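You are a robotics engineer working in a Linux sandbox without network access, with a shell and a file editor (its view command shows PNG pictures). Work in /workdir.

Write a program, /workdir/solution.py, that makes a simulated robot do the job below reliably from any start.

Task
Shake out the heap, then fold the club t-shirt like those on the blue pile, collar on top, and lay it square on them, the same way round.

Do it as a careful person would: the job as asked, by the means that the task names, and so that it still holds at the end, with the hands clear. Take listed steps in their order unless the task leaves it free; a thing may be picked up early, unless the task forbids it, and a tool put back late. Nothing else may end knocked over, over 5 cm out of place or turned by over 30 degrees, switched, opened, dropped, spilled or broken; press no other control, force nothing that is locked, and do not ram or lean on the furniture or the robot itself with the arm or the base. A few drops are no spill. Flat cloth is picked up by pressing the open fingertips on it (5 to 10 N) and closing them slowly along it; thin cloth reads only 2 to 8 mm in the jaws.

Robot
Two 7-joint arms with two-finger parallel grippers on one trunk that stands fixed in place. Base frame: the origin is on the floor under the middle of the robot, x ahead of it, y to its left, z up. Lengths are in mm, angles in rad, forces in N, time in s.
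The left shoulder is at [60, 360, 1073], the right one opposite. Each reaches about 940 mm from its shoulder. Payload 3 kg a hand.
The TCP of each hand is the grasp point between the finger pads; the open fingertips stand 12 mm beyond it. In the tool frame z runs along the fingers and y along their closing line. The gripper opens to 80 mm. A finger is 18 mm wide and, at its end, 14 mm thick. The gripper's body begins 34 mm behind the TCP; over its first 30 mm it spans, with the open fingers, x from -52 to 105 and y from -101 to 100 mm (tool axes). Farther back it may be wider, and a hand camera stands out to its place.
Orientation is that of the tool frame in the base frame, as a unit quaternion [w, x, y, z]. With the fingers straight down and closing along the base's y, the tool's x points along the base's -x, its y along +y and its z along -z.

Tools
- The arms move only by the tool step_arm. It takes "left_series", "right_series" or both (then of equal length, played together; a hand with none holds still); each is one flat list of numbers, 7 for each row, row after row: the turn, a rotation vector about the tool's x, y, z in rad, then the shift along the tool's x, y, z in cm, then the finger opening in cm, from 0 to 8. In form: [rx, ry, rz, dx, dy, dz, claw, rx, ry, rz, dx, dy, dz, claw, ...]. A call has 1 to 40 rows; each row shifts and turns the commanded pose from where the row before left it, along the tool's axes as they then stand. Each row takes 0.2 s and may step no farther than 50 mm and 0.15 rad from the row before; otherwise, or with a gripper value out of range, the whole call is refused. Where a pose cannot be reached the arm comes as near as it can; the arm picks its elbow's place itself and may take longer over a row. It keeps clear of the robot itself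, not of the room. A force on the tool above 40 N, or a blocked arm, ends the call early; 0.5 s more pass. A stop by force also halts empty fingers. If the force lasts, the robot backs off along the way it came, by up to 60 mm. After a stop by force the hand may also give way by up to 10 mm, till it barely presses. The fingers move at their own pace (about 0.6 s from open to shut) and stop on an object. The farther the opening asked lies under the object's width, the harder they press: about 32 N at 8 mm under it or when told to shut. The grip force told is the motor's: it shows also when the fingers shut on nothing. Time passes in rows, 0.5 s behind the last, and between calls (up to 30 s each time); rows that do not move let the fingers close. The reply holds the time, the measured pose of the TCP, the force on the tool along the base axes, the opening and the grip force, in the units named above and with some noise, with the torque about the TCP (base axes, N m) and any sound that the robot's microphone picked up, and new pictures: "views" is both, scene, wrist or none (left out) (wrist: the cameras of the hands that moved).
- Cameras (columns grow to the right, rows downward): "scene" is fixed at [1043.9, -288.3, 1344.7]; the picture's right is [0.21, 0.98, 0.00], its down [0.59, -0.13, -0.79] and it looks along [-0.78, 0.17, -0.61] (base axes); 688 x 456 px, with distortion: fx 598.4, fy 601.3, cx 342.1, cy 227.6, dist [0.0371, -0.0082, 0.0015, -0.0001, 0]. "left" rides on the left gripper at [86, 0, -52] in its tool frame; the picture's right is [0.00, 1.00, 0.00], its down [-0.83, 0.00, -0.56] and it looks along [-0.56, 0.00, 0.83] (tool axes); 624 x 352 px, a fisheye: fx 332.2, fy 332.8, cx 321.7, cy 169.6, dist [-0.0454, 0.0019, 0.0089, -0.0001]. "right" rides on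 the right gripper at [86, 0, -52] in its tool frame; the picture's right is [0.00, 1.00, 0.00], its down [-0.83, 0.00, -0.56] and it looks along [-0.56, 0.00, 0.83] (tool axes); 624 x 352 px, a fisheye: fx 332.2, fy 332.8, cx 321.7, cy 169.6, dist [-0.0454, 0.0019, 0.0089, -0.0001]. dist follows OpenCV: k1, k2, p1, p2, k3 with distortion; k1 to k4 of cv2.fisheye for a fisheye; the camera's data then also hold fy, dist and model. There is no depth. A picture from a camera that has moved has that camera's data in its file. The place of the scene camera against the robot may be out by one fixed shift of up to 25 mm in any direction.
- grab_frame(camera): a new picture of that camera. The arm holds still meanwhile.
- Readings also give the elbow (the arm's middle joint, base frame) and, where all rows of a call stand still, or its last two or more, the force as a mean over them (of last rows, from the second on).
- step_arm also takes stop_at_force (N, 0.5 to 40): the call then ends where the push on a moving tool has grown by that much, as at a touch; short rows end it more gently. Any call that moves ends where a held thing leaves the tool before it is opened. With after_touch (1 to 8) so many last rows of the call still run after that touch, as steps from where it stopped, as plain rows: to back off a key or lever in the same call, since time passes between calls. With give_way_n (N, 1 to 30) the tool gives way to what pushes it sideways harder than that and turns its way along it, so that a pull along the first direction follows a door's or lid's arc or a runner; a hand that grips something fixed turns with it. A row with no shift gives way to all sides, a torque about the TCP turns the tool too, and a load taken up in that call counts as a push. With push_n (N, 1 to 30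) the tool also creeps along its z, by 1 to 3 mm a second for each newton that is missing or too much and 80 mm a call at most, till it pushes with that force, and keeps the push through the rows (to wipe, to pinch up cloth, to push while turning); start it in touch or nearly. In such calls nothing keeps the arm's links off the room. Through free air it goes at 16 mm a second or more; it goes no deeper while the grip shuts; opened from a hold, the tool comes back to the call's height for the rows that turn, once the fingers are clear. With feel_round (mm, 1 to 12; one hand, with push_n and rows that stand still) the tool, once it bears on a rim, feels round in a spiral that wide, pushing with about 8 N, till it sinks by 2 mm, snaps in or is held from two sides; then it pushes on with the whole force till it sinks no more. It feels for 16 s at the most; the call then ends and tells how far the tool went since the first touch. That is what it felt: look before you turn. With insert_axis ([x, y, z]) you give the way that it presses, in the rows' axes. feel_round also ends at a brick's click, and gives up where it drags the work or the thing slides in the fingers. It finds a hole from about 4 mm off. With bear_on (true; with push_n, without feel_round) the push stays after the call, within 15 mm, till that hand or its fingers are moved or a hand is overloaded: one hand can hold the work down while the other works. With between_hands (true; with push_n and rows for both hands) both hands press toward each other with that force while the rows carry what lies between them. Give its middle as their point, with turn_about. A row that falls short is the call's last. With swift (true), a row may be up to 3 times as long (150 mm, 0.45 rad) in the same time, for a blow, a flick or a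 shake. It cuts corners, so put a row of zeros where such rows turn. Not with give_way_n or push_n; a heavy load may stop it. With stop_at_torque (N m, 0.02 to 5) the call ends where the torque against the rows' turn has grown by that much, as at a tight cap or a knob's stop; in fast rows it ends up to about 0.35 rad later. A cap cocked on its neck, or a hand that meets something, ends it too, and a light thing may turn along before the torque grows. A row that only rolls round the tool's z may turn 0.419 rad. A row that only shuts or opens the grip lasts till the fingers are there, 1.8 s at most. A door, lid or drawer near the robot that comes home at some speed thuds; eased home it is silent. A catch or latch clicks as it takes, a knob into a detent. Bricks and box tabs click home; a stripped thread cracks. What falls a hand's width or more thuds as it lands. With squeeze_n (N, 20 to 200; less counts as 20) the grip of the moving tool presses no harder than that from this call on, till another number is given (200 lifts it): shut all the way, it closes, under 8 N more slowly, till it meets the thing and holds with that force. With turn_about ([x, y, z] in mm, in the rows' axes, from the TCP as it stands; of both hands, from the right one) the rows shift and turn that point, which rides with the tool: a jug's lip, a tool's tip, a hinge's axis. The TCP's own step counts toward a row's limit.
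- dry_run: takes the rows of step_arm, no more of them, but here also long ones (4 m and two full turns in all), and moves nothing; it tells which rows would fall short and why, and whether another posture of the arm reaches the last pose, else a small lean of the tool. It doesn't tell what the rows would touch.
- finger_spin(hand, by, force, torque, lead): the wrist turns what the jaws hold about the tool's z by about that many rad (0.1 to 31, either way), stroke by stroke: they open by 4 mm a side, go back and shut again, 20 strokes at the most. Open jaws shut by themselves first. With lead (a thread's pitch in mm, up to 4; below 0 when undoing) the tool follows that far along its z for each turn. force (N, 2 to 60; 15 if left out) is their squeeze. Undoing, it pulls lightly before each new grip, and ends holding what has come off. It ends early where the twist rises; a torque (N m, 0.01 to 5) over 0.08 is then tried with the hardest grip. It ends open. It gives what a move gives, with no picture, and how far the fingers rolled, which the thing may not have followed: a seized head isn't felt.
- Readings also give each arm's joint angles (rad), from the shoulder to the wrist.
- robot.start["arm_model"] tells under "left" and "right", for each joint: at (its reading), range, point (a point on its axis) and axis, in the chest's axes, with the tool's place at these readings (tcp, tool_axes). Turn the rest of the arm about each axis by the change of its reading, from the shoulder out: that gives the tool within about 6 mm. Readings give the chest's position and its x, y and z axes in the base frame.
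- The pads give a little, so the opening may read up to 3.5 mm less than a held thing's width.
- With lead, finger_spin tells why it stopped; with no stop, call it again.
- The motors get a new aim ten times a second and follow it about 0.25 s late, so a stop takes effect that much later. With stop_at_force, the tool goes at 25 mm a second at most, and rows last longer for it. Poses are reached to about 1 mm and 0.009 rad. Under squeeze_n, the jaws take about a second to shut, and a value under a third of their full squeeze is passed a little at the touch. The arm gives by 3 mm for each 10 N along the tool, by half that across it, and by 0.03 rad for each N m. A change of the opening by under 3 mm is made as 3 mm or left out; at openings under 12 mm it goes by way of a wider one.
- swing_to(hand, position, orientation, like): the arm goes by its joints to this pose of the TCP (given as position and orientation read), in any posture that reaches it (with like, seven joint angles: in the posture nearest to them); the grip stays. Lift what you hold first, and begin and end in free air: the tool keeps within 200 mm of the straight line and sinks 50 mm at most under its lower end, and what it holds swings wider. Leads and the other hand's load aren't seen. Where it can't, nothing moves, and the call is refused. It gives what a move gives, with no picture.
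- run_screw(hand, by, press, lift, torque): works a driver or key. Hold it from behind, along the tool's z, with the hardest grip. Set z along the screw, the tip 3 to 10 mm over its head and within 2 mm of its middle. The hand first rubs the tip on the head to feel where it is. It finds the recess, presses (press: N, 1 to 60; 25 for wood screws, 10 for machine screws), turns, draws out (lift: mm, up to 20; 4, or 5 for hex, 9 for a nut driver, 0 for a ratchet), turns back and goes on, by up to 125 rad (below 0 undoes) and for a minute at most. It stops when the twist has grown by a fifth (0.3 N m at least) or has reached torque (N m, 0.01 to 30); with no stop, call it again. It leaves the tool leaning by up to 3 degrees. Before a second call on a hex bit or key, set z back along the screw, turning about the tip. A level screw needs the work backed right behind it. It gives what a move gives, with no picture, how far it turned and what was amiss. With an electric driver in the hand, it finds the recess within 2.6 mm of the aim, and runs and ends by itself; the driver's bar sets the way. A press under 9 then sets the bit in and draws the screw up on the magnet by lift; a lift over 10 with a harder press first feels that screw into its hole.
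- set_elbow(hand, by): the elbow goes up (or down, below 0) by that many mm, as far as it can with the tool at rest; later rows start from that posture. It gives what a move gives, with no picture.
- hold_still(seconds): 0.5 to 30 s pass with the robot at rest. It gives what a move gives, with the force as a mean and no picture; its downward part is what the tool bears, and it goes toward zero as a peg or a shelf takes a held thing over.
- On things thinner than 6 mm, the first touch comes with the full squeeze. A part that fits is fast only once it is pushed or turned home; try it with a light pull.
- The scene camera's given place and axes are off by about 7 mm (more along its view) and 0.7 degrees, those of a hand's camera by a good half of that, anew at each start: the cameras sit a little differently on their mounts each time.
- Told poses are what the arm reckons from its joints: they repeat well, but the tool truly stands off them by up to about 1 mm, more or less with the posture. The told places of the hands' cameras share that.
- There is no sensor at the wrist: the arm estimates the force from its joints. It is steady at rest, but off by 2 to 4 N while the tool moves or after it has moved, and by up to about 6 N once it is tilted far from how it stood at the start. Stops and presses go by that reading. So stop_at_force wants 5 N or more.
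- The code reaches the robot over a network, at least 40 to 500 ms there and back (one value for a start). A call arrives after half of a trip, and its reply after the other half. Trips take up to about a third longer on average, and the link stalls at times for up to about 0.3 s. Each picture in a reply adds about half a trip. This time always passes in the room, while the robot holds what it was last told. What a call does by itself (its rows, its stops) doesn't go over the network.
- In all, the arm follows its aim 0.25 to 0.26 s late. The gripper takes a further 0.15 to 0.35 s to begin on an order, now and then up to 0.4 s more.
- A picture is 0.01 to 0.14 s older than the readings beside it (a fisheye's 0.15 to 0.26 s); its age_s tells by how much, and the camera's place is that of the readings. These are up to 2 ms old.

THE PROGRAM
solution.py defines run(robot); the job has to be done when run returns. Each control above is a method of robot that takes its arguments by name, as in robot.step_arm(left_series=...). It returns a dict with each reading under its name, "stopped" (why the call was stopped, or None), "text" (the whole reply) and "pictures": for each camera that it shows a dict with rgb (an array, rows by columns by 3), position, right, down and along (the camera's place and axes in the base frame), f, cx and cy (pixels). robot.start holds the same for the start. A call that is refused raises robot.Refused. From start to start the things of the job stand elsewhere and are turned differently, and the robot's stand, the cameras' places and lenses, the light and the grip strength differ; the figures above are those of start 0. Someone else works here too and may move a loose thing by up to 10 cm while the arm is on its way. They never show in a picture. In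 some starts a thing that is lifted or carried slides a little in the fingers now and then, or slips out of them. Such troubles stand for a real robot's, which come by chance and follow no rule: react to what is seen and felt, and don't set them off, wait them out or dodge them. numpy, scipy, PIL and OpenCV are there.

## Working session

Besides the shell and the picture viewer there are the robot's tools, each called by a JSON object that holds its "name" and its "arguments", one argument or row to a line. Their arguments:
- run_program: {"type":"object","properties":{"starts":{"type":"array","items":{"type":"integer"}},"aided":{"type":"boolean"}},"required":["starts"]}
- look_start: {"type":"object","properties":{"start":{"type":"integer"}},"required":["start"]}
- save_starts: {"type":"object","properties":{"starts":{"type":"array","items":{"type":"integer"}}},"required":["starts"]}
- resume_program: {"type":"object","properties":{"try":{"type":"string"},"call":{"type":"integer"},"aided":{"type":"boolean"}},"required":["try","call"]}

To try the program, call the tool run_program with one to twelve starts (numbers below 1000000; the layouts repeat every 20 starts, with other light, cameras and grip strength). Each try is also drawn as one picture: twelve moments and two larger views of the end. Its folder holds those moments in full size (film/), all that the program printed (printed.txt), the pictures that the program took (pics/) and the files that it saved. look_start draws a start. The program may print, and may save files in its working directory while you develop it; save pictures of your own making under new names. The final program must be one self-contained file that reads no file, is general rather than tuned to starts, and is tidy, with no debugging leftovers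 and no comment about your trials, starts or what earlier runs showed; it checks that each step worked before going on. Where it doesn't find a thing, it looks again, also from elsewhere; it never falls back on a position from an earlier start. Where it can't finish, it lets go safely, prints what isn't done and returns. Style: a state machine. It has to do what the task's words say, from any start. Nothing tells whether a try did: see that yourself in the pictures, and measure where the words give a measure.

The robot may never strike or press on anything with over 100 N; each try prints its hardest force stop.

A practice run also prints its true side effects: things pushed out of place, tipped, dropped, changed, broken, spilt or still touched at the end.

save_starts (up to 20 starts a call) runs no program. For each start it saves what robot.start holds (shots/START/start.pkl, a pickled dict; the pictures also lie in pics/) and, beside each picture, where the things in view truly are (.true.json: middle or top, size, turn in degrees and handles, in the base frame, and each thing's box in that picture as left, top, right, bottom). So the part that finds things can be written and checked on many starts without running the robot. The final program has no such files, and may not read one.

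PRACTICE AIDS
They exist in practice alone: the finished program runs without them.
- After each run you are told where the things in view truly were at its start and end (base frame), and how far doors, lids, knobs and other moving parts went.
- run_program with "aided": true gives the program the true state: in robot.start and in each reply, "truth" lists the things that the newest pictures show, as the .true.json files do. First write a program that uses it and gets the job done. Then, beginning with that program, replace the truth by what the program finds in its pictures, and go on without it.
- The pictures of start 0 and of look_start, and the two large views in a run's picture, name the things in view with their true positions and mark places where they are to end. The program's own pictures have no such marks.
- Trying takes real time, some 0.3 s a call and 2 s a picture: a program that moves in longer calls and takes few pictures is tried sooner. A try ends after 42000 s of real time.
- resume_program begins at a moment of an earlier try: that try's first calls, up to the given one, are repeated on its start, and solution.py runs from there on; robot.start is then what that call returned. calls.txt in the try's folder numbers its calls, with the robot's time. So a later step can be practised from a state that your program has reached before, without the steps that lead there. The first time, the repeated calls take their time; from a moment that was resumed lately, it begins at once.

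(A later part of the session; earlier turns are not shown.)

```bash
cd /workdir; sed -n 520,1029p core.py
```

```text
    """The board's pose nearest to home that lies left of least_y and in the right hand's reach."""
    x, y, angle = (a.ravel() for a in np.meshgrid(
        np.arange(590, 700, 10.), np.arange(60, 480, 10.), np.radians(np.arange(-30, 31, 3.))))
    cos, sin = np.cos(angle), np.sin(angle)
    reach = norm(np.c_[x + 90 * (cos + sin), y + 90 * (sin - cos)] - SHOULDER['right'][:2])
    edge = y - (BOARD_SIZE[1] * cos + BOARD_SIZE[0] * np.abs(sin)) / 2
    poses = np.c_[x, y, np.degrees(angle)]
    cost = np.abs(poses - home) @ (1, 1, 2) + 5 * np.maximum(reach - 820, 0) + 100 * np.maximum(least_y - edge, 0)
    return poses[np.argmin(cost)]


# ---------------------------------------------------------------- the job

class Job:
    """Each state is a method that does one step, checks it and returns the next state."""

    def __init__(self, robot):
        self.arms = Arms(robot)
        self.home = self.board = self.pile_cameras = None
        self.shirt = self.shirt_pose = None
        self.holder = self.tip = None
        self.misses = self.hangs = self.guesses = 0
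        self.opened = self.placed = False

    # ---- looking

    def look(self, targets):
        """Pictures of places on the table, one for each of the hands in targets."""
        a, R = self.arms, tool(0, -11)
        a.gap.update({h: 80. for h in targets})
        goals = {h: V(x - 165, y, TABLE + 540) - R @ CAMERA for h, (x, y) in targets.items()}
        for _ in range(3):
            a.travel(goals, dict.fromkeys(targets, 0), dict.fromkeys(targets, R))
            a.wait(targets, 1)
            ran = a.play(views='wrist')
            if not any([a.unwind(h, goals[h], R) for h in targets]) and ran:
                return [a.reply['pictures'][h] for h in targets]
        raise Stuck('the hands cannot be raised')

    def rest(self, hand):
        self.arms.to(hand, (400, 370 * SIDE[hand], 1120), 0)

    def see_pile(self):
        """Finds the board and the pile on it, looking from several places if need be."""
        guess = V(640, 150) if self.board is None else self.board[:2]
        for shift in ((0, 0), (0, 0), (0, 150), (0, -120), (80, 0), (0, 300)):
            target = np.clip(guess + shift, (580, 0), (800, 520))
            cameras = self.look({'left': target, 'right': (600, min(target[1] - 300, -190))})[:1]
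            view = PlanView(cameras, BOARD_TOP)
            board = fit_outline(rectangle(BOARD_SIZE), view.covered, range(-90, 90, 10))
            edges = to_table(board, along_edges(rectangle(BOARD_SIZE)))
            if np.mean(np.abs(edge_distance(view.covered)(edges)) < 7) < 0.55:
                continue
            guess = board[:2]
            if norm(guess - target) > 110:
                continue
            emblem = paint(to_table(board, rectangle(V(*FOLDED_SIZE) - 30))) & view.yellow
            if self.board is not None:
                board[2] = wrap(board[2], self.board[2], 180)
            elif emblem.any() and to_local(board, GRID[emblem].mean(0))[0] > 0:
                board[2] = wrap(board[2] + 180)
            self.board, self.pile_cameras = board, cameras
            return
        raise Stuck('the pile was not found')

    def see_shirt(self, targets=None, z=TABLE + 5):
        """Finds the shirt on the table, looking from several places if need be."""
        targets = targets or {'left': (640, 70), 'right': (640, -190)}
        for shift in ((0, 0), (70, -130), (-60, 130)):
            view = PlanView(self.look({h: V(*p) + shift for h, p in targets.items()}), z, self.board)
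            mask = largest(view.blue)
            if area(mask) > 6000:
                self.shirt = Shirt(mask, view)
                return self.shirt
        raise Stuck('the shirt was not found')

    # ---- sliding the pile

    def push(self, way, length, swing):
        """Pushes the board by its edge with one finger, as far along the arc as the arm reaches."""
        a, depth = self.arms, BOARD_SIZE[0 if way == 0 else 1] / 2
        offset = -np.clip(16000 * np.radians(swing) / length, -65, 65)

        def finger(share, back, z=BOARD_TOP + 2):
            pose = slid(self.board, way, length * share, swing * share) + (0, 0, way)
            yaw = wrap(pose[2] - 180, 90 if way == -90 else -90)
            return at(to_table(pose, (-depth - 5 - back, offset)), z), yaw, tool(yaw, -35 if self.placed else -24)

        def reaches(hand, share, back):
            p, _, R = finger(share, back)
            return not too_far(hand, p, R)

        hand = 'right' if way == 0 and self.board[1] < 280 or not reaches('left', 0, 22) else 'left'
        shares = [share for share in np.linspace(0, 1, int(length / 33) + 2) if not share or reaches(hand, share, 9)]
        self.rest(OTHER[hand])
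        for point in ((0, 22, TABLE + 170), (0, 22), *((share, 9) for share in shares),
                      (shares[-1], 25), (shares[-1], 25, TABLE + 190)):
            a.to(hand, *finger(*point))
        if a.play():
            self.board = slid(self.board, way, length * shares[-1], swing * shares[-1])
        else:
            a.shift([hand], (0, 0, 170))

    def slide_pile(self, goal, slack, least_y):
        """Pushes the board towards the goal; gives how far off it ends."""
        for _ in range(6):
            push = next_push(self.board, V(*goal), V(*slack), least_y)
            if push is None:
                break
            self.push(*push)
            self.see_pile()
        return np.abs(self.board - goal)

    # ---- handling cloth

    def carry(self, hands, **options):
        """Plays the rows and makes sure that the cloth is still held."""
        ran = self.arms.play(**options)
        if not all(self.arms.holds(h) for h in hands):
            raise Lost('the cloth is not in the fingers')
        if not ran and 'stop_at_force' not in options:
            raise Lost('a hand was stopped')

    def pinch(self, places, yaws, inward=(0, 0), roll=0., opening=44., floor=TABLE):
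        """Presses the open fingertips on the cloth, shuts them and lifts a little. With roll,
        the fingers point inward so that the outer one reaches under a thick edge."""
        a = self.arms
        holding = {h: a.pos(h) for h in HANDS if a.holds(h)}
        tools = postures({**holding, **{h: at(p, floor + 12) for h, p in places.items()}}, {**a.yaw, **yaws})
        goals = {}
        for h, p in places.items():
            tools[h] = R = tipped(tools[h], inward, roll)
            goals[h] = at(p, floor + np.abs(R[2]) @ (9, opening / 2 + 7, 12))
            a.gap[h] = opening
        above = {h: p + (0, 0, 60) for h, p in goals.items()}
        if holding:
            a.move({**holding, **above}, yaws, tools)
        else:
            a.travel(above, yaws, tools)
        a.shift(places, (0, 0, -48))
        a.shift(places, (0, 0, -12), rows=2)
        a.grip(places, opening / 2)
        a.grip(places, 0.)
        a.shift(places, (0, 0, 22))
        self.carry([*holding, *places])

    def pinch_corners(self, corners, swing=0.):
        """Pinches {hand: (place, way into the cloth)} so that the hands can then turn by swing."""
        yaws = {}
        for h, (p, inward) in corners.items():
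            if stretch(h, p) > 775:
                yaws[h] = heading(radial(h, p))
            else:
                yaws[h] = wrap(heading(inward), easy_yaw(h, p) + 20 - swing / 2, 180)
        self.pinch({h: p for h, (p, inward) in corners.items()}, yaws)

    def pinch_end(self, places, way, roll, opening):
        """Pinches all layers at the hem (way -1) or the collar (way 1) of the folded shirt, the
        outer finger beside the edge. Gives how much of the edge is in the fingers."""
        pose = self.shirt_pose
        self.pinch({h: to_table(pose, p - (way * (opening / 2 - 7), 0)) for h, p in places.items()},
                   dict.fromkeys(HANDS, wrap(pose[2] + 90)), -way * towards(pose[2]), roll, opening)
        return opening - 7 - np.mean([self.arms.thickness(h) for h in HANDS]) / 2

    def shake(self, hands):
        a = self.arms
        a.wait(hands)
        for h in hands:
            p, R = a.pose[h]
            for swing in (-1, -1.3, -0.3, 0.6, 0, -1, -1.3, -0.6, 0):
                a.row(h, p + V(70 * swing, 0, -25 * abs(swing)), R)
        self.carry(hands, swift=True)

    def let_go(self, hands, gap=40., sweep=(0, 0)):
        """Opens the fingers and lifts them. A sweep strokes the released edge flat."""
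        self.arms.grip(hands, gap)
        if any(sweep):
            self.arms.shift(hands, at(sweep, 4), step=16)
        self.arms.shift(hands, (0, 0, 90))

    def swing_pair(self, middle, course, span):
        """Carries both hands to either side of middle, the left one towards course, turning
        them with the cloth as far as the wrists allow."""
        a = self.arms
        line, yaws = a.span(), dict(a.yaw)
        start, swing = a.pos('right') + line / 2, wrap(course - heading(line))
        for share in np.linspace(0, 1, 2 + int(abs(swing) / 35))[1:]:
            half = at(towards(heading(line) + share * swing), 0) * (norm(line) + share * (span - norm(line))) / 2
            goals = {h: start + share * (middle - start) + SIDE[h] * half for h in HANDS}
            a.move(goals, {h: np.clip(yaws[h] + share * swing, *(easy_yaw(h, goals[h]) + V(-130, 145))) for h in HANDS})
        self.carry(HANDS)

    def stretch_out(self, y, height, most):
        """Holds the shirt up across the robot's front, draws it taut and shakes it."""
        a = self.arms
        a.move({h: at(a.pos(h), TABLE + 130) for h in HANDS})
        span = max(norm(a.span()) - 20, 215)
        self.swing_pair(V(640, y, TABLE + height), 90, span)
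        a.move({h: a.pos(h) + (0, SIDE[h] * max(most - span, 20) / 2, 0) for h in HANDS}, step=15)
        self.carry(HANDS, stop_at_force=5)
        a.move({h: a.pos(h) - (0, SIDE[h] * 10, 0) for h in HANDS})
        self.shake(HANDS)

    def lay_away(self, ends, depth):
        """Trails the hanging shirt onto the table away from the robot, to {hand: place}."""
        a = self.arms
        start = max(min(end[0] for end in ends.values()) - depth - 20, 380)
        a.move({h: (start, ends[h][1], TABLE + depth - 20) for h in HANDS}, step=40)
        a.move({h: at(ends[h] - (110, 0, 0), TABLE + 120) for h in HANDS}, step=40)
        a.move(ends, step=32)

    def lay_out(self, x):
        """Stretches and shakes the shirt by the two held corners and lays these down at x."""
        a = self.arms
        self.stretch_out(-40, 560, 540)
        self.lay_away({h: V(x, a.pos(h)[1], TABLE + 70) for h in HANDS}, 500)
        self.let_go(HANDS)

    def lay_towards(self, ends, depth):
        """Trails the hanging shirt onto the table towards the robot, to {hand: place}. The hand
        that ends nearer to the robot bears more cloth and stays higher."""
        a = self.arms
        x = max(end[0] for end in ends.values())
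        a.move({h: (x + depth + 20, ends[h][1], TABLE + depth + x - ends[h][0]) for h in HANDS}, step=35)
        a.move({h: at(ends[h] + (125, 0), TABLE + 100) for h in HANDS}, step=38)
        a.move({h: at(ends[h], TABLE + 32) for h in HANDS}, step=30)

    def fold_over(self, ends, rest):
        """Carries the held edge over in a low arch to {hand: place}, rest above the table."""
        a = self.arms
        starts = {h: a.pos(h)[:2] for h in HANDS}
        for share, rise in ((0.12, 0.15), (0.42, 0.38), (0.58, 0.38), (0.85, 0.14), (1, 0)):
            a.move({h: at(starts[h] + share * (ends[h] - starts[h]),
                          TABLE + max(rest, 22 + rise * norm(ends[h] - starts[h]))) for h in HANDS}, step=30)
        self.carry(HANDS)

    # ---- states

    def find_pile(self):
        self.see_pile()
        self.home = self.board.copy()
        return self.clear_table

    def clear_table(self):
        if self.slide_pile(BOARD_ASIDE, (35, 25, 15), 0)[1] > 60:
            raise Stuck('the pile could not be slid aside')
        return self.shake_out

    def shake_out(self):
        """The right hand takes the heap by its top, shakes it and trails it out."""
        a, points = self.arms, self.see_shirt().points
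        middle = points[np.argmin(norm(points - points.mean(0)))]
        height = 13 if self.shirt.share > 0.3 else (92, 50, 13)[min(self.misses, 2)]
        a.gap['right'] = 50.
        a.move({'left': (400, 370, 1120), 'right': at(middle, TABLE + height + 75)})
        a.shift(['right'], (0, 0, -75), step=30)
        a.grip(['right'], 0.)
        a.shift(['right'], (0, 0, 40))
        a.play()
        if not a.holds('right'):
            self.misses += 1
            return self.shake_out
        a.shift(['right'], (0, 0, 100))
        a.to('right', (630, 60, TABLE + 500))
        self.carry(['right'])
        self.shake(['right'])
        a.to('right', (610, 160, TABLE + 400), step=35)
        a.to('right', (610, -230, TABLE + 75), step=42)
        a.to('right', (610, -310, TABLE + 35), step=35)
        self.let_go(['right'])
        self.holder, self.tip = 'left', self.see_shirt().sharpest_corner(range(60, 121, 15))
        return self.hang_from_tip

    def begin_again(self):
        """Chooses a corner to hang the shirt from."""
        self.tip = self.shirt.sharpest_corner(range(110, 251, 20))
        self.holder = min(HANDS, key=lambda h: stretch(h, self.tip[0]))
        return self.hang_from_tip

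    def hang_from_tip(self):
        """One hand hangs the shirt from a corner, shakes it and trails it out to its own side."""
        a, hand = self.arms, self.holder
        if stretch(hand, self.tip[0]) > PINCH_REACH:
            return self.shake_out

        def go(x, aside, height, **options):
            a.to(hand, (x, aside * SIDE[hand] - 40, TABLE + height), **options)

        self.rest(OTHER[hand])
        self.pinch_corners({hand: self.tip})
        a.shift([hand], (0, 0, 100))
        go(630, -20, 630, yaw=-60 if hand == 'left' else 10)
        self.carry([hand])
        self.shake([hand])
        go(510, -220, 560, step=40)
        go(750, 250, 130, yaw=-75 if hand == 'left' else -15, step=42)
        go(810, 360, 70, step=35)
        self.carry([hand])
        return self.stretch_ends

    def stretch_ends(self):
        """The free hand takes the corner that hung lowest. If the two are the shirt's far ends,
        it is stretched between them and laid down; else it is hung from the new corner."""
        a, holder, free = self.arms, self.holder, OTHER[self.holder]
        end = self.see_shirt({free: (640, 90 * SIDE[free] - 40)}).corner(V(-0.45, SIDE[free]))
        self.hangs += 1
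        long = norm(end[0] - a.pos(holder)[:2]) > 485 - 30 * self.hangs
        if not long or a.thickness(holder) > ONE_CORNER + self.hangs - 1 or stretch(free, end[0]) > PINCH_REACH:
            self.let_go([holder])
            self.holder, self.tip = free, end
            return self.hang_from_tip
        self.pinch_corners({free: end})
        self.stretch_out(-40, 400, 600)
        self.lay_away({h: V(790, a.pos(h)[1], TABLE + 32) for h in HANDS}, 340)
        self.holder = 'left' if holder == 'left' or a.thickness('left') < ONE_CORNER else 'right'
        self.let_go([OTHER[self.holder]])
        self.carry([self.holder])
        self.hangs = 0
        return self.take_neighbour

    def take_neighbour(self):
        """The free hand takes the corner that now hung lowest, a neighbour of the held one, and
        the shirt is laid out by the two."""
        free, held = OTHER[self.holder], self.arms.pos(self.holder)[:2]
        shirt = self.see_shirt({free: (600, held[1] + 300 * SIDE[free])})
        for angle in (180, 160, 140):
            corner = shirt.corner(towards(angle * SIDE[free]))
            if stretch(free, corner[0]) < PINCH_REACH and norm(corner[0] - held) > 220:
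                self.pinch_corners({free: corner}, wrap(90 - heading((corner[0] - held) * SIDE[free])))
                self.lay_out(870)
                return self.spread
        raise Lost('no corner is in reach')

    def spread(self):
        """Lays the shirt out by one side until it has lain open, and lies smooth and face down
        with its near side folded in."""
        shirt = self.see_shirt()
        score, pose, folded_in = shirt.identify()
        self.opened |= shirt.share > 0.8
        if folded_in and self.opened and not shirt.face_up and self.lies_ready(pose):
            self.shirt_pose = pose
            return self.fold_far_side
        known = score > 0.68
        self.guesses = 0 if known else self.guesses + 1
        side = known and self.choose_side(pose, folded_in)
        if side:
            self.lay_by_side(pose, *side)
            return self.spread
        pair = known and self.choose_end(pose) or shirt.share > 0.45 and self.guesses < 3 and shirt.near_corners()
        if not pair:
            return self.begin_again
        self.pinch_corners(pair, swing_of(pair))
        self.lay_out(835)
        return self.spread

    def lies_ready(self, pose):
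        edge = np.linspace((25, HEM[1]), (230, HEM[1]), 8)
        hem = np.linspace((0, HEM[1] - 25), (0, -HEM_FOLD + 35), 8)
        top = np.array([SEAM, (442, FOLD), NECK, NECK * (1, -1), (449, 15 - FOLD)])
        fold = np.linspace((200, -FOLD), (415, -FOLD), 8)
        tail = np.linspace((40, -HEM_FOLD), (200, -FOLD), 6)
        self.errors = [self.shirt.misfit(pose, part) for part in (edge, hem, top, fold, tail)]
        return all(V(*self.errors) < (15, 22, 16, 13, 20))

    def choose_side(self, pose, folded_in):
        """The best hold on a side of the shirt as (corners, whether it can be laid towards the
        robot, face down, by them), or None."""
        holds = []
        for side in (1, -1):
            corners = self.shirt.side_corners(pose, side)
            hem, sleeve = (to_local(pose, corners[h][0]) * (1, side) for h in HANDS)
            true = norm(hem - HEM) < 65 and norm(sleeve - SLEEVE) < 80 and not (folded_in and side == -1)
            final = true and self.shirt.face_up == (side == 1)
            swing = swing_of(corners)
            if swing is not None:
                holds.append((100 * (final != self.opened) - 50 * true + abs(swing) / 9, corners, final))
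        return min(holds, key=lambda hold: hold[0])[1:] if holds else None

    def choose_end(self, pose):
        """The corners of the hem or of the sleeves by which the shirt is turned most easily."""
        holds = [{'left': corner(pose, side), 'right': corner(pose, -side)}
                 for corner in (self.shirt.hem_corner, self.shirt.sleeve_corner) for side in (1, -1)]
        holds = [hold for hold in holds if swing_of(hold) is not None]
        return min(holds, key=lambda hold: abs(swing_of(hold)), default=None)

    def lay_by_side(self, pose, corners, face_down):
        """Lifts the shirt by a hem corner and the sleeve above it, shakes it and lays it crosswise.
        If it has lain open and will lie face down, the held side is folded in."""
        a = self.arms
        width = {h: np.clip(abs(to_local(pose, corners[h][0])[1]), *limits)
                 for h, limits in zip(HANDS, ((145, 168), (190, 250)))}
        line, wider = corners['left'][0] - corners['right'][0], width['right'] - width['left']
        span = np.sqrt(max(norm(line) ** 2 - wider ** 2, 290 ** 2))
        ys = {'left': HEM_Y, 'right': HEM_Y - span}
        self.pinch_corners(corners, swing_of(corners))
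        a.move({h: at(a.pos(h), TABLE + 130) for h in HANDS})
        self.swing_pair(V(640, HEM_Y - span / 2, TABLE + 480), 90, span)
        a.move({'left': (660, ys['left'], TABLE + 490), 'right': (660, ys['right'], TABLE + 490 + wider)})
        self.shake(HANDS)
        if self.opened and face_down:
            flaps = {'left': width['left'] - HEM_FOLD, 'right': width['right'] - FOLD}
            near = {'left': NEAR_FOLD_X + FOLD - HEM_FOLD, 'right': NEAR_FOLD_X}
            self.lay_towards({h: V(near[h] - flaps[h] + 15, ys[h]) for h in HANDS}, 460)
            self.fold_over({h: V(near[h] + flaps[h] - SLACK[h], ys[h]) for h in HANDS}, 30)
            self.let_go(HANDS, 30.)
        else:
            self.lay_away({'left': V(910 - wider, ys['left'], TABLE + 90), 'right': V(910, ys['right'], TABLE + 90)}, 480)
            self.let_go(HANDS)

    def fold_far_side(self):
        pose = self.shirt_pose
        corners = self.shirt.side_corners(pose, 1)
        if any(stretch(h, corners[h][0]) > PINCH_REACH for h in HANDS):
            return self.begin_again
        self.pinch_corners(corners)
        ends = {}
        for h, fold in zip(HANDS, (HEM_FOLD, FOLD)):
            u, v = to_local(pose, corners[h][0])
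            ends[h] = to_table(pose, (u, 2 * fold - v + SLACK[h]))
        self.fold_over(ends, 32)
        self.let_go(HANDS, 30.)
        return self.fold_hem

    def lies_folded(self, half, z):
        """Looks whether the shirt has the outline that it should have after a fold."""
        shirt = self.see_shirt(z=z)
        score, self.shirt_pose = shirt.match(half, half, self.shirt_pose[2] + V(-8, 0, 8))
        local = to_local(self.shirt_pose, shirt.points)
        beyond = np.r_[local.max(0) - (NECK[0], FOLD), (half[0, 0], -FOLD) - local.min(0)]
        self.errors = [score, *beyond]
        return score > 0.82 and beyond.max() < 22

    def fold_hem(self):
        """Folds the hem up to the shoulders."""
        if not self.lies_folded(FOLDED_HALF, TABLE + 7):
            return self.begin_again
        pose, places = self.shirt_pose, self.shirt.end_places(self.shirt_pose, -1, HEM_FOLD - 14)
        shoulders = self.shirt.end_places(pose, 1, HEM_FOLD - 30)
        held = self.pinch_end(places, -1, 5, 44)
        end = np.mean([shoulders[h][0] for h in HANDS]) - held - 12
        self.fold_over({h: to_table(pose, (end, places[h][1])) for h in HANDS}, 34)
        self.let_go(HANDS, 30., 48 * towards(pose[2]))
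        return self.bring_pile

    def bring_pile(self):
        """Slides the board to where both hands reach over the pile."""
        if not self.lies_folded(PACKET_HALF, TABLE + 12):
            return self.begin_again
        goal = placing_pose(self.home, self.shirt.points[:, 1].max() + 40)
        self.see_pile()
        self.slide_pile(goal, (20, 18, 8), goal[1] - 20)
        return self.lay_on_pile

    def lay_on_pile(self):
        """Lifts the packet by its collar end and lays it on the pile, fold first and face up."""
        a, pose, half = self.arms, self.shirt_pose, FOLD - 22
        board = paint(to_table(self.board, rectangle(BOARD_SIZE)))
        pile = PlanView(self.pile_cameras, PILE_TOP - 4).blue & board
        self.pile = pile = fit_outline(rectangle(FOLDED_SIZE), pile, [self.board[2]])
        places, along = self.shirt.end_places(pose, 1, half), to_local(pose, self.shirt.points)[:, 0]
        held = np.mean([places[h][0] for h in HANDS]) - self.pinch_end(places, 1, 12, 60)
        fold, neck = np.percentile(along, 2) - 4, along.max()
        length, end, inward = held - fold, held - (fold + neck) / 2, -towards(pose[2])
        a.shift(HANDS, at(inward * 0.45 * length, 0.55 * length), step=30)
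        a.shift(HANDS, at(inward * 0.3 * length, 0.45 * length + 80), step=30)
        self.swing_pair(at(to_table(pile, (end - length, 0)), PILE_TOP + length + 65), pile[2] + 90, 2 * half)
        a.wait(HANDS, 3)
        for back, height in ((length + 8, length + 15), (0.42 * length, 0.6 * length + 15), (0, 36)):
            a.move({h: at(to_table(pile, (end - back, SIDE[h] * half)), PILE_TOP + height) for h in HANDS}, step=22)
        self.carry(HANDS)
        self.let_go(HANDS, 44., 56 * towards(pile[2]))
        self.placed = True
        return self.check_result

    def check_result(self):
        self.see_pile()
        return self.return_pile

    def return_pile(self):
        self.slide_pile(self.home, (22, 22, 12), self.home[1] - 60)
        return None

    def recover(self):
        """Lays down what is still held, over the table, and begins again from how it lies."""
        a = self.arms
        held = [h for h in HANDS if a.holds(h)]
        for h in held:
            if a.pos(h)[2] > TABLE + 120:
                a.shift(held, V(600 - a.pos(h)[0], 0, TABLE + 100 - a.pos(h)[2]), step=35)
        self.let_go(HANDS)
        a.play()
        return self.spread

    def run(self, state=None):
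        state = state or self.find_pile
        while state:
            try:
                if self.arms.reply['t'] > 1000 and state != self.return_pile:
                    raise Stuck('the shirt could not be folded in time')
                state = state()
            except Lost as trouble:
                print('Trying again:', trouble)
                state = self.recover
            except Stuck as trouble:
                print('Not done:', trouble)
                state = None


def run(robot):
    Job(robot).run()
```

```bash
cd /workdir; cat tools/tail.py tools/build.sh tools/two.sh tools/batch.sh tools/ed.py tools/top.py tools/tops.py; ls sim lab runs runs/009_start11 runs/009_start11/pics | head -200; cat meter.txt
```

```text
# ================================================================ practice only
import sys as _sys, time as _time
_T0 = _time.time(); _LIMIT = 290
_play = Arms.play
_REAL = True
def _noisy_play(self, views=None, **options):
    want = {h: self.pose[h][0] for h in HANDS if self.rows[h]}; n = max(map(len, self.rows.values())); t = self.reply['t']
    real = not hasattr(self.robot, 'pile_boxes')
    ok = _play(self, views or (('both' if _noisy_play.t0 else 'scene') if real else None), **options); L = self.reply
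    f = _sys._getframe(1); name = f.f_code.co_name if f.f_code.co_name != 'carry' else f.f_back.f_code.co_name
    _noisy_play.calls += (n + 39) // 40
    if n: print(f" #{_noisy_play.calls} {name[:9]} n{n} {L['t']:.0f}+{L['t'] - t - n * .2:.1f}", *[f"{h[0]}{np.round(L[h + '_position']).astype(int).tolist()}e{norm(V(*L[h + '_position']) - want[h]):.0f} g{L[h + '_finger_gap']:.1f} q{L[h + '_joint angles'][4]:.1f},{L[h + '_joint angles'][5]:.1f}".replace(', ', ',') for h in want], (L['stopped'] or '')[8:70],
                *[l[:170] for l in L['text'].split('\n') if 'out of reach' in l])
    if L['t'] > _LIMIT + _noisy_play.t0: raise SystemError('practice limit')
    return ok
_noisy_play.calls = 0; _noisy_play.t0 = 0
Arms.play = _noisy_play
def _trace(cls, name):
    f = getattr(cls, name)
    def g(self, *a, **k):
        r = f(self, *a, **k); L = self.arms.reply if cls is Job else None
        if name == 'identify': print('  fit', round(r[0], 2), np.round(r[1]), r[2], 'up' if self.face_up else 'down', 'share', round(self.share, 2))
        elif name == 'lies_ready': print('  ready', r, np.round(self.errors))
        elif name == 'lies_folded': print('  folded', r, np.round(self.errors, 2), np.round(self.shirt_pose))
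        elif name == 'see_pile': print('  board', np.round(self.board), [(t['centre'][:2], round(t['yaw'] + 90)) for t in L.get('truth') or [] if t['name'] == 'shirt board'])
        elif name == 'see_shirt':
            for t in L.get('truth') or []:
                if t['name'] == 'club t-shirt' and 'own_corners' in t: print('  own', str(np.array(t['own_corners'] + [t['neck']], int).tolist()).replace(' ', ''), t.get('lies_open'))
        else: print('==', name, '->', r and r.__name__, f'r{_time.time() - _T0:.0f}')
        return r
    g.__name__ = name; setattr(cls, name, g)
_trace(Shirt, 'identify')
for _n in 'lies_ready lies_folded see_pile see_shirt clear_table shake_out hang_from_tip stretch_ends take_neighbour spread fold_far_side fold_hem bring_pile lay_on_pile check_result return_pile'.split(): _trace(Job, _n)
# ---- run-through and experiments
def _loose(name, test):
    f = getattr(Job, name)
    def g(self, *a): return f(self, *a) or test(self)
    setattr(Job, name, g)
_loose('lies_ready', lambda s: max(s.errors) < 36)
_loose('lies_folded', lambda s: s.errors[0] > 0.68)
_far = Job.fold_far_side
def fold_far_side(self):
    _noisy_play.t0 = 140
    return _far(self)
Job.fold_far_side = fold_far_side
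#!/bin/bash
cd /workdir; cat core.py tools/tail.py > dev.py
#!/bin/bash
# two.sh prog s1 seed1 s2 seed2
cd /workdir; (python3 sim/run.py $1 $2 $3 > f1.txt 2>&1 & python3 sim/run.py $1 $4 $5 > f2.txt 2>&1; wait)
python3 -c "
import cv2,numpy as np
cv2.imwrite('view/a.png',np.concatenate([cv2.imread('fruns/$2_$3/film.png'),cv2.imread('fruns/$4_$5/film.png')]))"
#!/bin/bash
# batch.sh prog tag first last : surrogate runs start=n%20 seed=n
cd /workdir; mkdir -p batch/$2
seq $3 $4 | xargs -P2 -I{} sh -c "python3 sim/run.py $1 \$(({} % 20)) {} > batch/$2/{}.txt 2>&1"
def edit(path,*pairs):
    s=open(path).read()
    for a,b in zip(pairs[::2],pairs[1::2]):
        assert s.count(a)==1,(s.count(a),a[:80])
        s=s.replace(a,b)
    open(path,'w').write(s)
def swap(path,name,new,indent='    '):
    """replace the def called name"""
    import re
    s=open(path).read(); m=re.search(rf'^{indent}def {name}\(.*?(?=^{indent}def |^{indent}# ----|^\S|\Z)' if indent else rf'^def {name}\(.*?\n(?=\n\n\S|\Z)',s,re.S|re.M); assert m,name
    tail=len(m.group(0))-len(m.group(0).rstrip('\n'))
    open(path,'w').write(s[:m.start()]+(new.strip('\n')+'\n'*tail if new else '')+s[m.end():])
import sys; sys.path.insert(0,'/workdir/tools')
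from geo import *; from mont import mont; import os
def top(run,n,s=1.25,x0=400,x1=970,y0=-340,y1=300,z=743,gain=1.3):
    C=[load(f'{run}/pics/{n}_{h}.png') for h in('left','right') if os.path.exists(f'{run}/pics/{n}_{h}.png')]
    X,Y=np.meshgrid(np.arange(x1,x0,-s),np.arange(y1,y0,-s),indexing='ij'); acc=0; W=1e-9
    for c in C:
        uv=project(c,np.stack([X,Y,np.full_like(X,z)],-1)); u,v=uv[...,0],uv[...,1]; a=np.abs(u-c['cx'])
        w=((u>1)&(u<622)&(v>1)&(v<350))*np.where((v>228)&(a>80)&(a<160+.9*(v-228)),1e-4,1)*np.exp(-a/25)*1e6
        acc=acc+ortho(c,z,x0,x1,y0,y1,s)*w[...,None]; W=W+w
    return grid(np.clip(acc/W[...,None]*gain,0,255).astype(np.uint8),x1,y1,s)
import sys,glob,os; sys.path.insert(0,'/workdir/tools')
from geo import *; from mont import mont
def tops(run,s=2.0,x0=370,x1=1000,y0=-420,y1=340,z=743):
    out=[]; d=run+'/pics' if os.path.isdir(run+'/pics') else run
    for n in sorted({os.path.basename(f)[:3] for f in glob.glob(d+'/???_*.png')}):
        C=[load(f) for f in (f'{d}/{n}_left.png',f'{d}/{n}_right.png') if os.path.exists(f)]
        C=[c for c in C if abs(c['position'][2]-1280)<12 and abs(c['along'][2]+.92)<.02 and c['position'][1]<100]
        if not C: continue
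        X,Y=np.meshgrid(np.arange(x1,x0,-s),np.arange(y1,y0,-s),indexing='ij'); acc=0; W=1e-9
        for c in C:
            uv=project(c,np.stack([X,Y,np.full_like(X,z)],-1)); u,v=uv[...,0],uv[...,1]; a=np.abs(u-c['cx'])
            w=((u>1)&(u<622)&(v>1)&(v<350))*np.where((v>228)&(a>80)&(a<160+.9*(v-228)),1e-4,1)*np.exp(-a/25)*1e6
            acc=acc+ortho(c,z,x0,x1,y0,y1,s)*w[...,None]; W=W+w
        out.append((n,grid((acc/W[...,None]).astype(np.uint8),x1,y1,s)))
    return out
if __name__=='__main__':
    A=[a for a in sys.argv[1:] if '=' not in a]; K=dict(a.split('=') for a in sys.argv[1:] if '=' in a)
    T=[(r[-7:]+' '+t[0],t[1]) for r in A for t in tops(r,float(K.get('s',2.5))) if int(K.get('a',0))<=int(t[0])<=int(K.get('b',999))]
    mont([t[1] for t in T],'/workdir/view/a.png',int(K.get('c',5)),1,[t[0] for t in T])
lab:
b1.py
back.py
core_v3.py
core_v4a.py
core_v4b.py
dry.py
e1.py
e2.py
fold_far_side_12.npy
fold_far_side_16.npy
fold_hem_12.npy
fold_hem_16.npy
lab.py
masks.py
strip12.npy
strip18.npy
xfer.py

runs:
002_start3
003_start3
004_start0
004_start1
004_start2
004_start3
005_start6
005_start9
006_start11
006_start18
007_start0
008_start0
009_start11
009_start18
exp006.py

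runs/009_start11:
calls.txt
film
film.png
pics
printed.txt
solution.py

runs/009_start11/pics:
000_left.json
000_left.png
000_right.json
000_right.png
000_scene.json
000_scene.png
001_left.json
001_left.png
001_right.json
001_right.png
004_left.json
004_left.png
004_right.json
004_right.png
007_left.json
007_left.png
007_right.json
007_right.png
010_left.json
010_left.png
010_right.json
010_right.png
013_left.json
013_left.png
013_right.json
013_right.png
016_left.json
016_left.png
016_right.json
016_right.png
019_left.json
019_left.png
019_right.json
019_right.png
020_left.json
020_left.png
020_right.json
020_right.png
027_left.json
027_left.png
027_right.json
027_right.png
036_right.json
036_right.png
044_right.json
044_right.png
052_left.json
052_left.png
052_right.json
052_right.png
060_left.json
060_left.png
060_right.json
060_right.png
067_left.json
067_left.png
067_right.json
067_right.png
073_left.json
073_left.png
073_right.json
073_right.png
080_left.json
080_left.png
080_right.json
080_right.png

sim:
cloth.py
fake.py
heaps
jit.py
kin.py
run.py
14:02:35 0.458 0.457 0.00 ['3722', '0', '2207', '779482', '171', '0', '127', '1467']
14:02:41 0.472 0.45 0.00 ['3770', '0', '2209', '780519', '171', '0', '127', '1473']
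14:02:46 0.459 0.451 0.00 ['3817', '0', '2210', '781558', '171', '0', '127', '1478']
14:02:51 0.439 0.421 0.00 ['3863', '0', '2216', '782585', '171', '0', '127', '1488']
14:02:57 0.382 0.382 0.00 ['3902', '0', '2218', '783618', '171', '0', '127', '1488']
14:03:02 0.452 0.44 0.00 ['3948', '0', '2220', '784659', '171', '0', '127', '1491']
14:03:08 0.434 0.423 0.08 ['3992', '0', '2223', '785694', '171', '0', '128', '1494']
14:03:13 0.451 0.441 0.07 ['4038', '0', '2225', '786733', '171', '0', '128', '1498']
14:03:19 0.414 0.414 0.07 ['4080', '0', '2228', '787769', '171', '0', '128', '1499']
14:03:24 0.43 0.43 0.06 ['4125', '0', '2229', '788808', '171', '0', '128', '1500']
14:03:29 0.425 0.425 0.06 ['4169', '0', '2231', '789846', '171', '0', '129', '1500']
14:03:35 0.424 0.424 0.05 ['4213', '0', '2233', '790885', '171', '0', '129', '1500']
14:03:40 0.43 0.43 0.05 ['4258', '0', '2236', '791924', '171', '0', '129', '1501']
14:03:46 0.427 0.427 0.04 ['4302', '0', '2237', '792963', '171', '0', '129', '1501']
14:03:51 0.433 0.429 0.04 ['4347', '0', '2238', '794001', '171', '0', '129', '1502']
14:03:57 0.442 0.442 0.04 ['4392', '0', '2241', '795042', '171', '0', '129', '1502']
14:04:02 0.419 0.419 0.03 ['4545', '0', '2270', '795921', '193', '0', '131', '1503']
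14:04:08 0.45 0.45 0.11 ['4593', '0', '2272', '796961', '193', '0', '131', '1503']
14:04:13 0.453 0.453 0.10 ['4645', '0', '2275', '797996', '193', '0', '131', '1503']
14:04:18 0.446 0.446 0.09 ['4692', '0', '2277', '799035', '193', '0', '133', '1503']
14:04:24 0.457 0.457 0.08 ['4741', '0', '2282', '800072', '193', '0', '133', '1503']
14:04:29 0.456 0.453 0.08 ['4790', '0', '2284', '801111', '193', '0', '133', '1503']
14:04:35 0.449 0.449 0.07 ['4839', '0', '2287', '802149', '193', '0', '133', '1503']
14:04:40 0.441 0.441 0.06 ['4886', '0', '2289', '803188', '193', '0', '133', '1503']
14:04:46 0.444 0.444 0.06 ['4932', '0', '2291', '804229', '193', '0', '133', '1503']
14:04:51 0.451 0.45 0.05 ['4980', '0', '2295', '805268', '193', '0', '133', '1503']
14:04:57 0.437 0.437 0.05 ['5026', '0', '2296', '806308', '193', '0', '133', '1503']
14:05:02 0.441 0.437 0.05 ['5075', '0', '2300', '807340', '193', '0', '133', '1507']
14:05:07 0.495 0.475 0.12 ['5126', '0', '2302', '808380', '193', '0', '133', '1512']
14:05:13 0.459 0.446 0.11 ['5176', '0', '2308', '809410', '193', '0', '134', '1517']
14:05:18 0.463 0.454 0.10 ['5221', '0', '2311', '810453', '193', '0', '134', '1519']
14:05:24 0.468 0.456 0.09 ['5269', '0', '2317', '811488', '193', '0', '135', '1523']
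14:05:29 0.476 0.465 0.08 ['5317', '0', '2320', '812527', '193', '0', '135', '1528']
14:05:35 0.469 0.461 0.08 ['5376', '0', '2324', '813552', '193', '0', '135', '1533']
14:05:40 0.465 0.454 0.07 ['5423', '0', '2327', '814590', '193', '0', '135', '1537']
14:05:46 0.533 0.532 0.06 ['5479', '0', '2329', '815637', '193', '0', '135', '1539']
14:05:51 0.476 0.463 0.06 ['5537', '0', '2333', '816662', '194', '0', '135', '1547']
14:05:57 0.47 0.461 0.05 ['5585', '0', '2335', '817703', '194', '0', '135', '1550']
14:06:02 0.55 0.491 0.05 ['5635', '0', '2338', '818750', '194', '0', '136', '1559']
14:06:08 0.344 0.341 0.12 ['5673', '0', '2340', '819774', '194', '0', '136', '1563']
14:06:13 0.458 0.458 0.11 ['5724', '0', '2346', '820801', '194', '0', '136', '1570']
14:06:19 0.458 0.457 0.10 ['5773', '0', '2347', '821841', '194', '0', '137', '1572']
14:06:24 0.399 0.397 0.09 ['5814', '0', '2348', '822876', '194', '0', '137', '1574']
```

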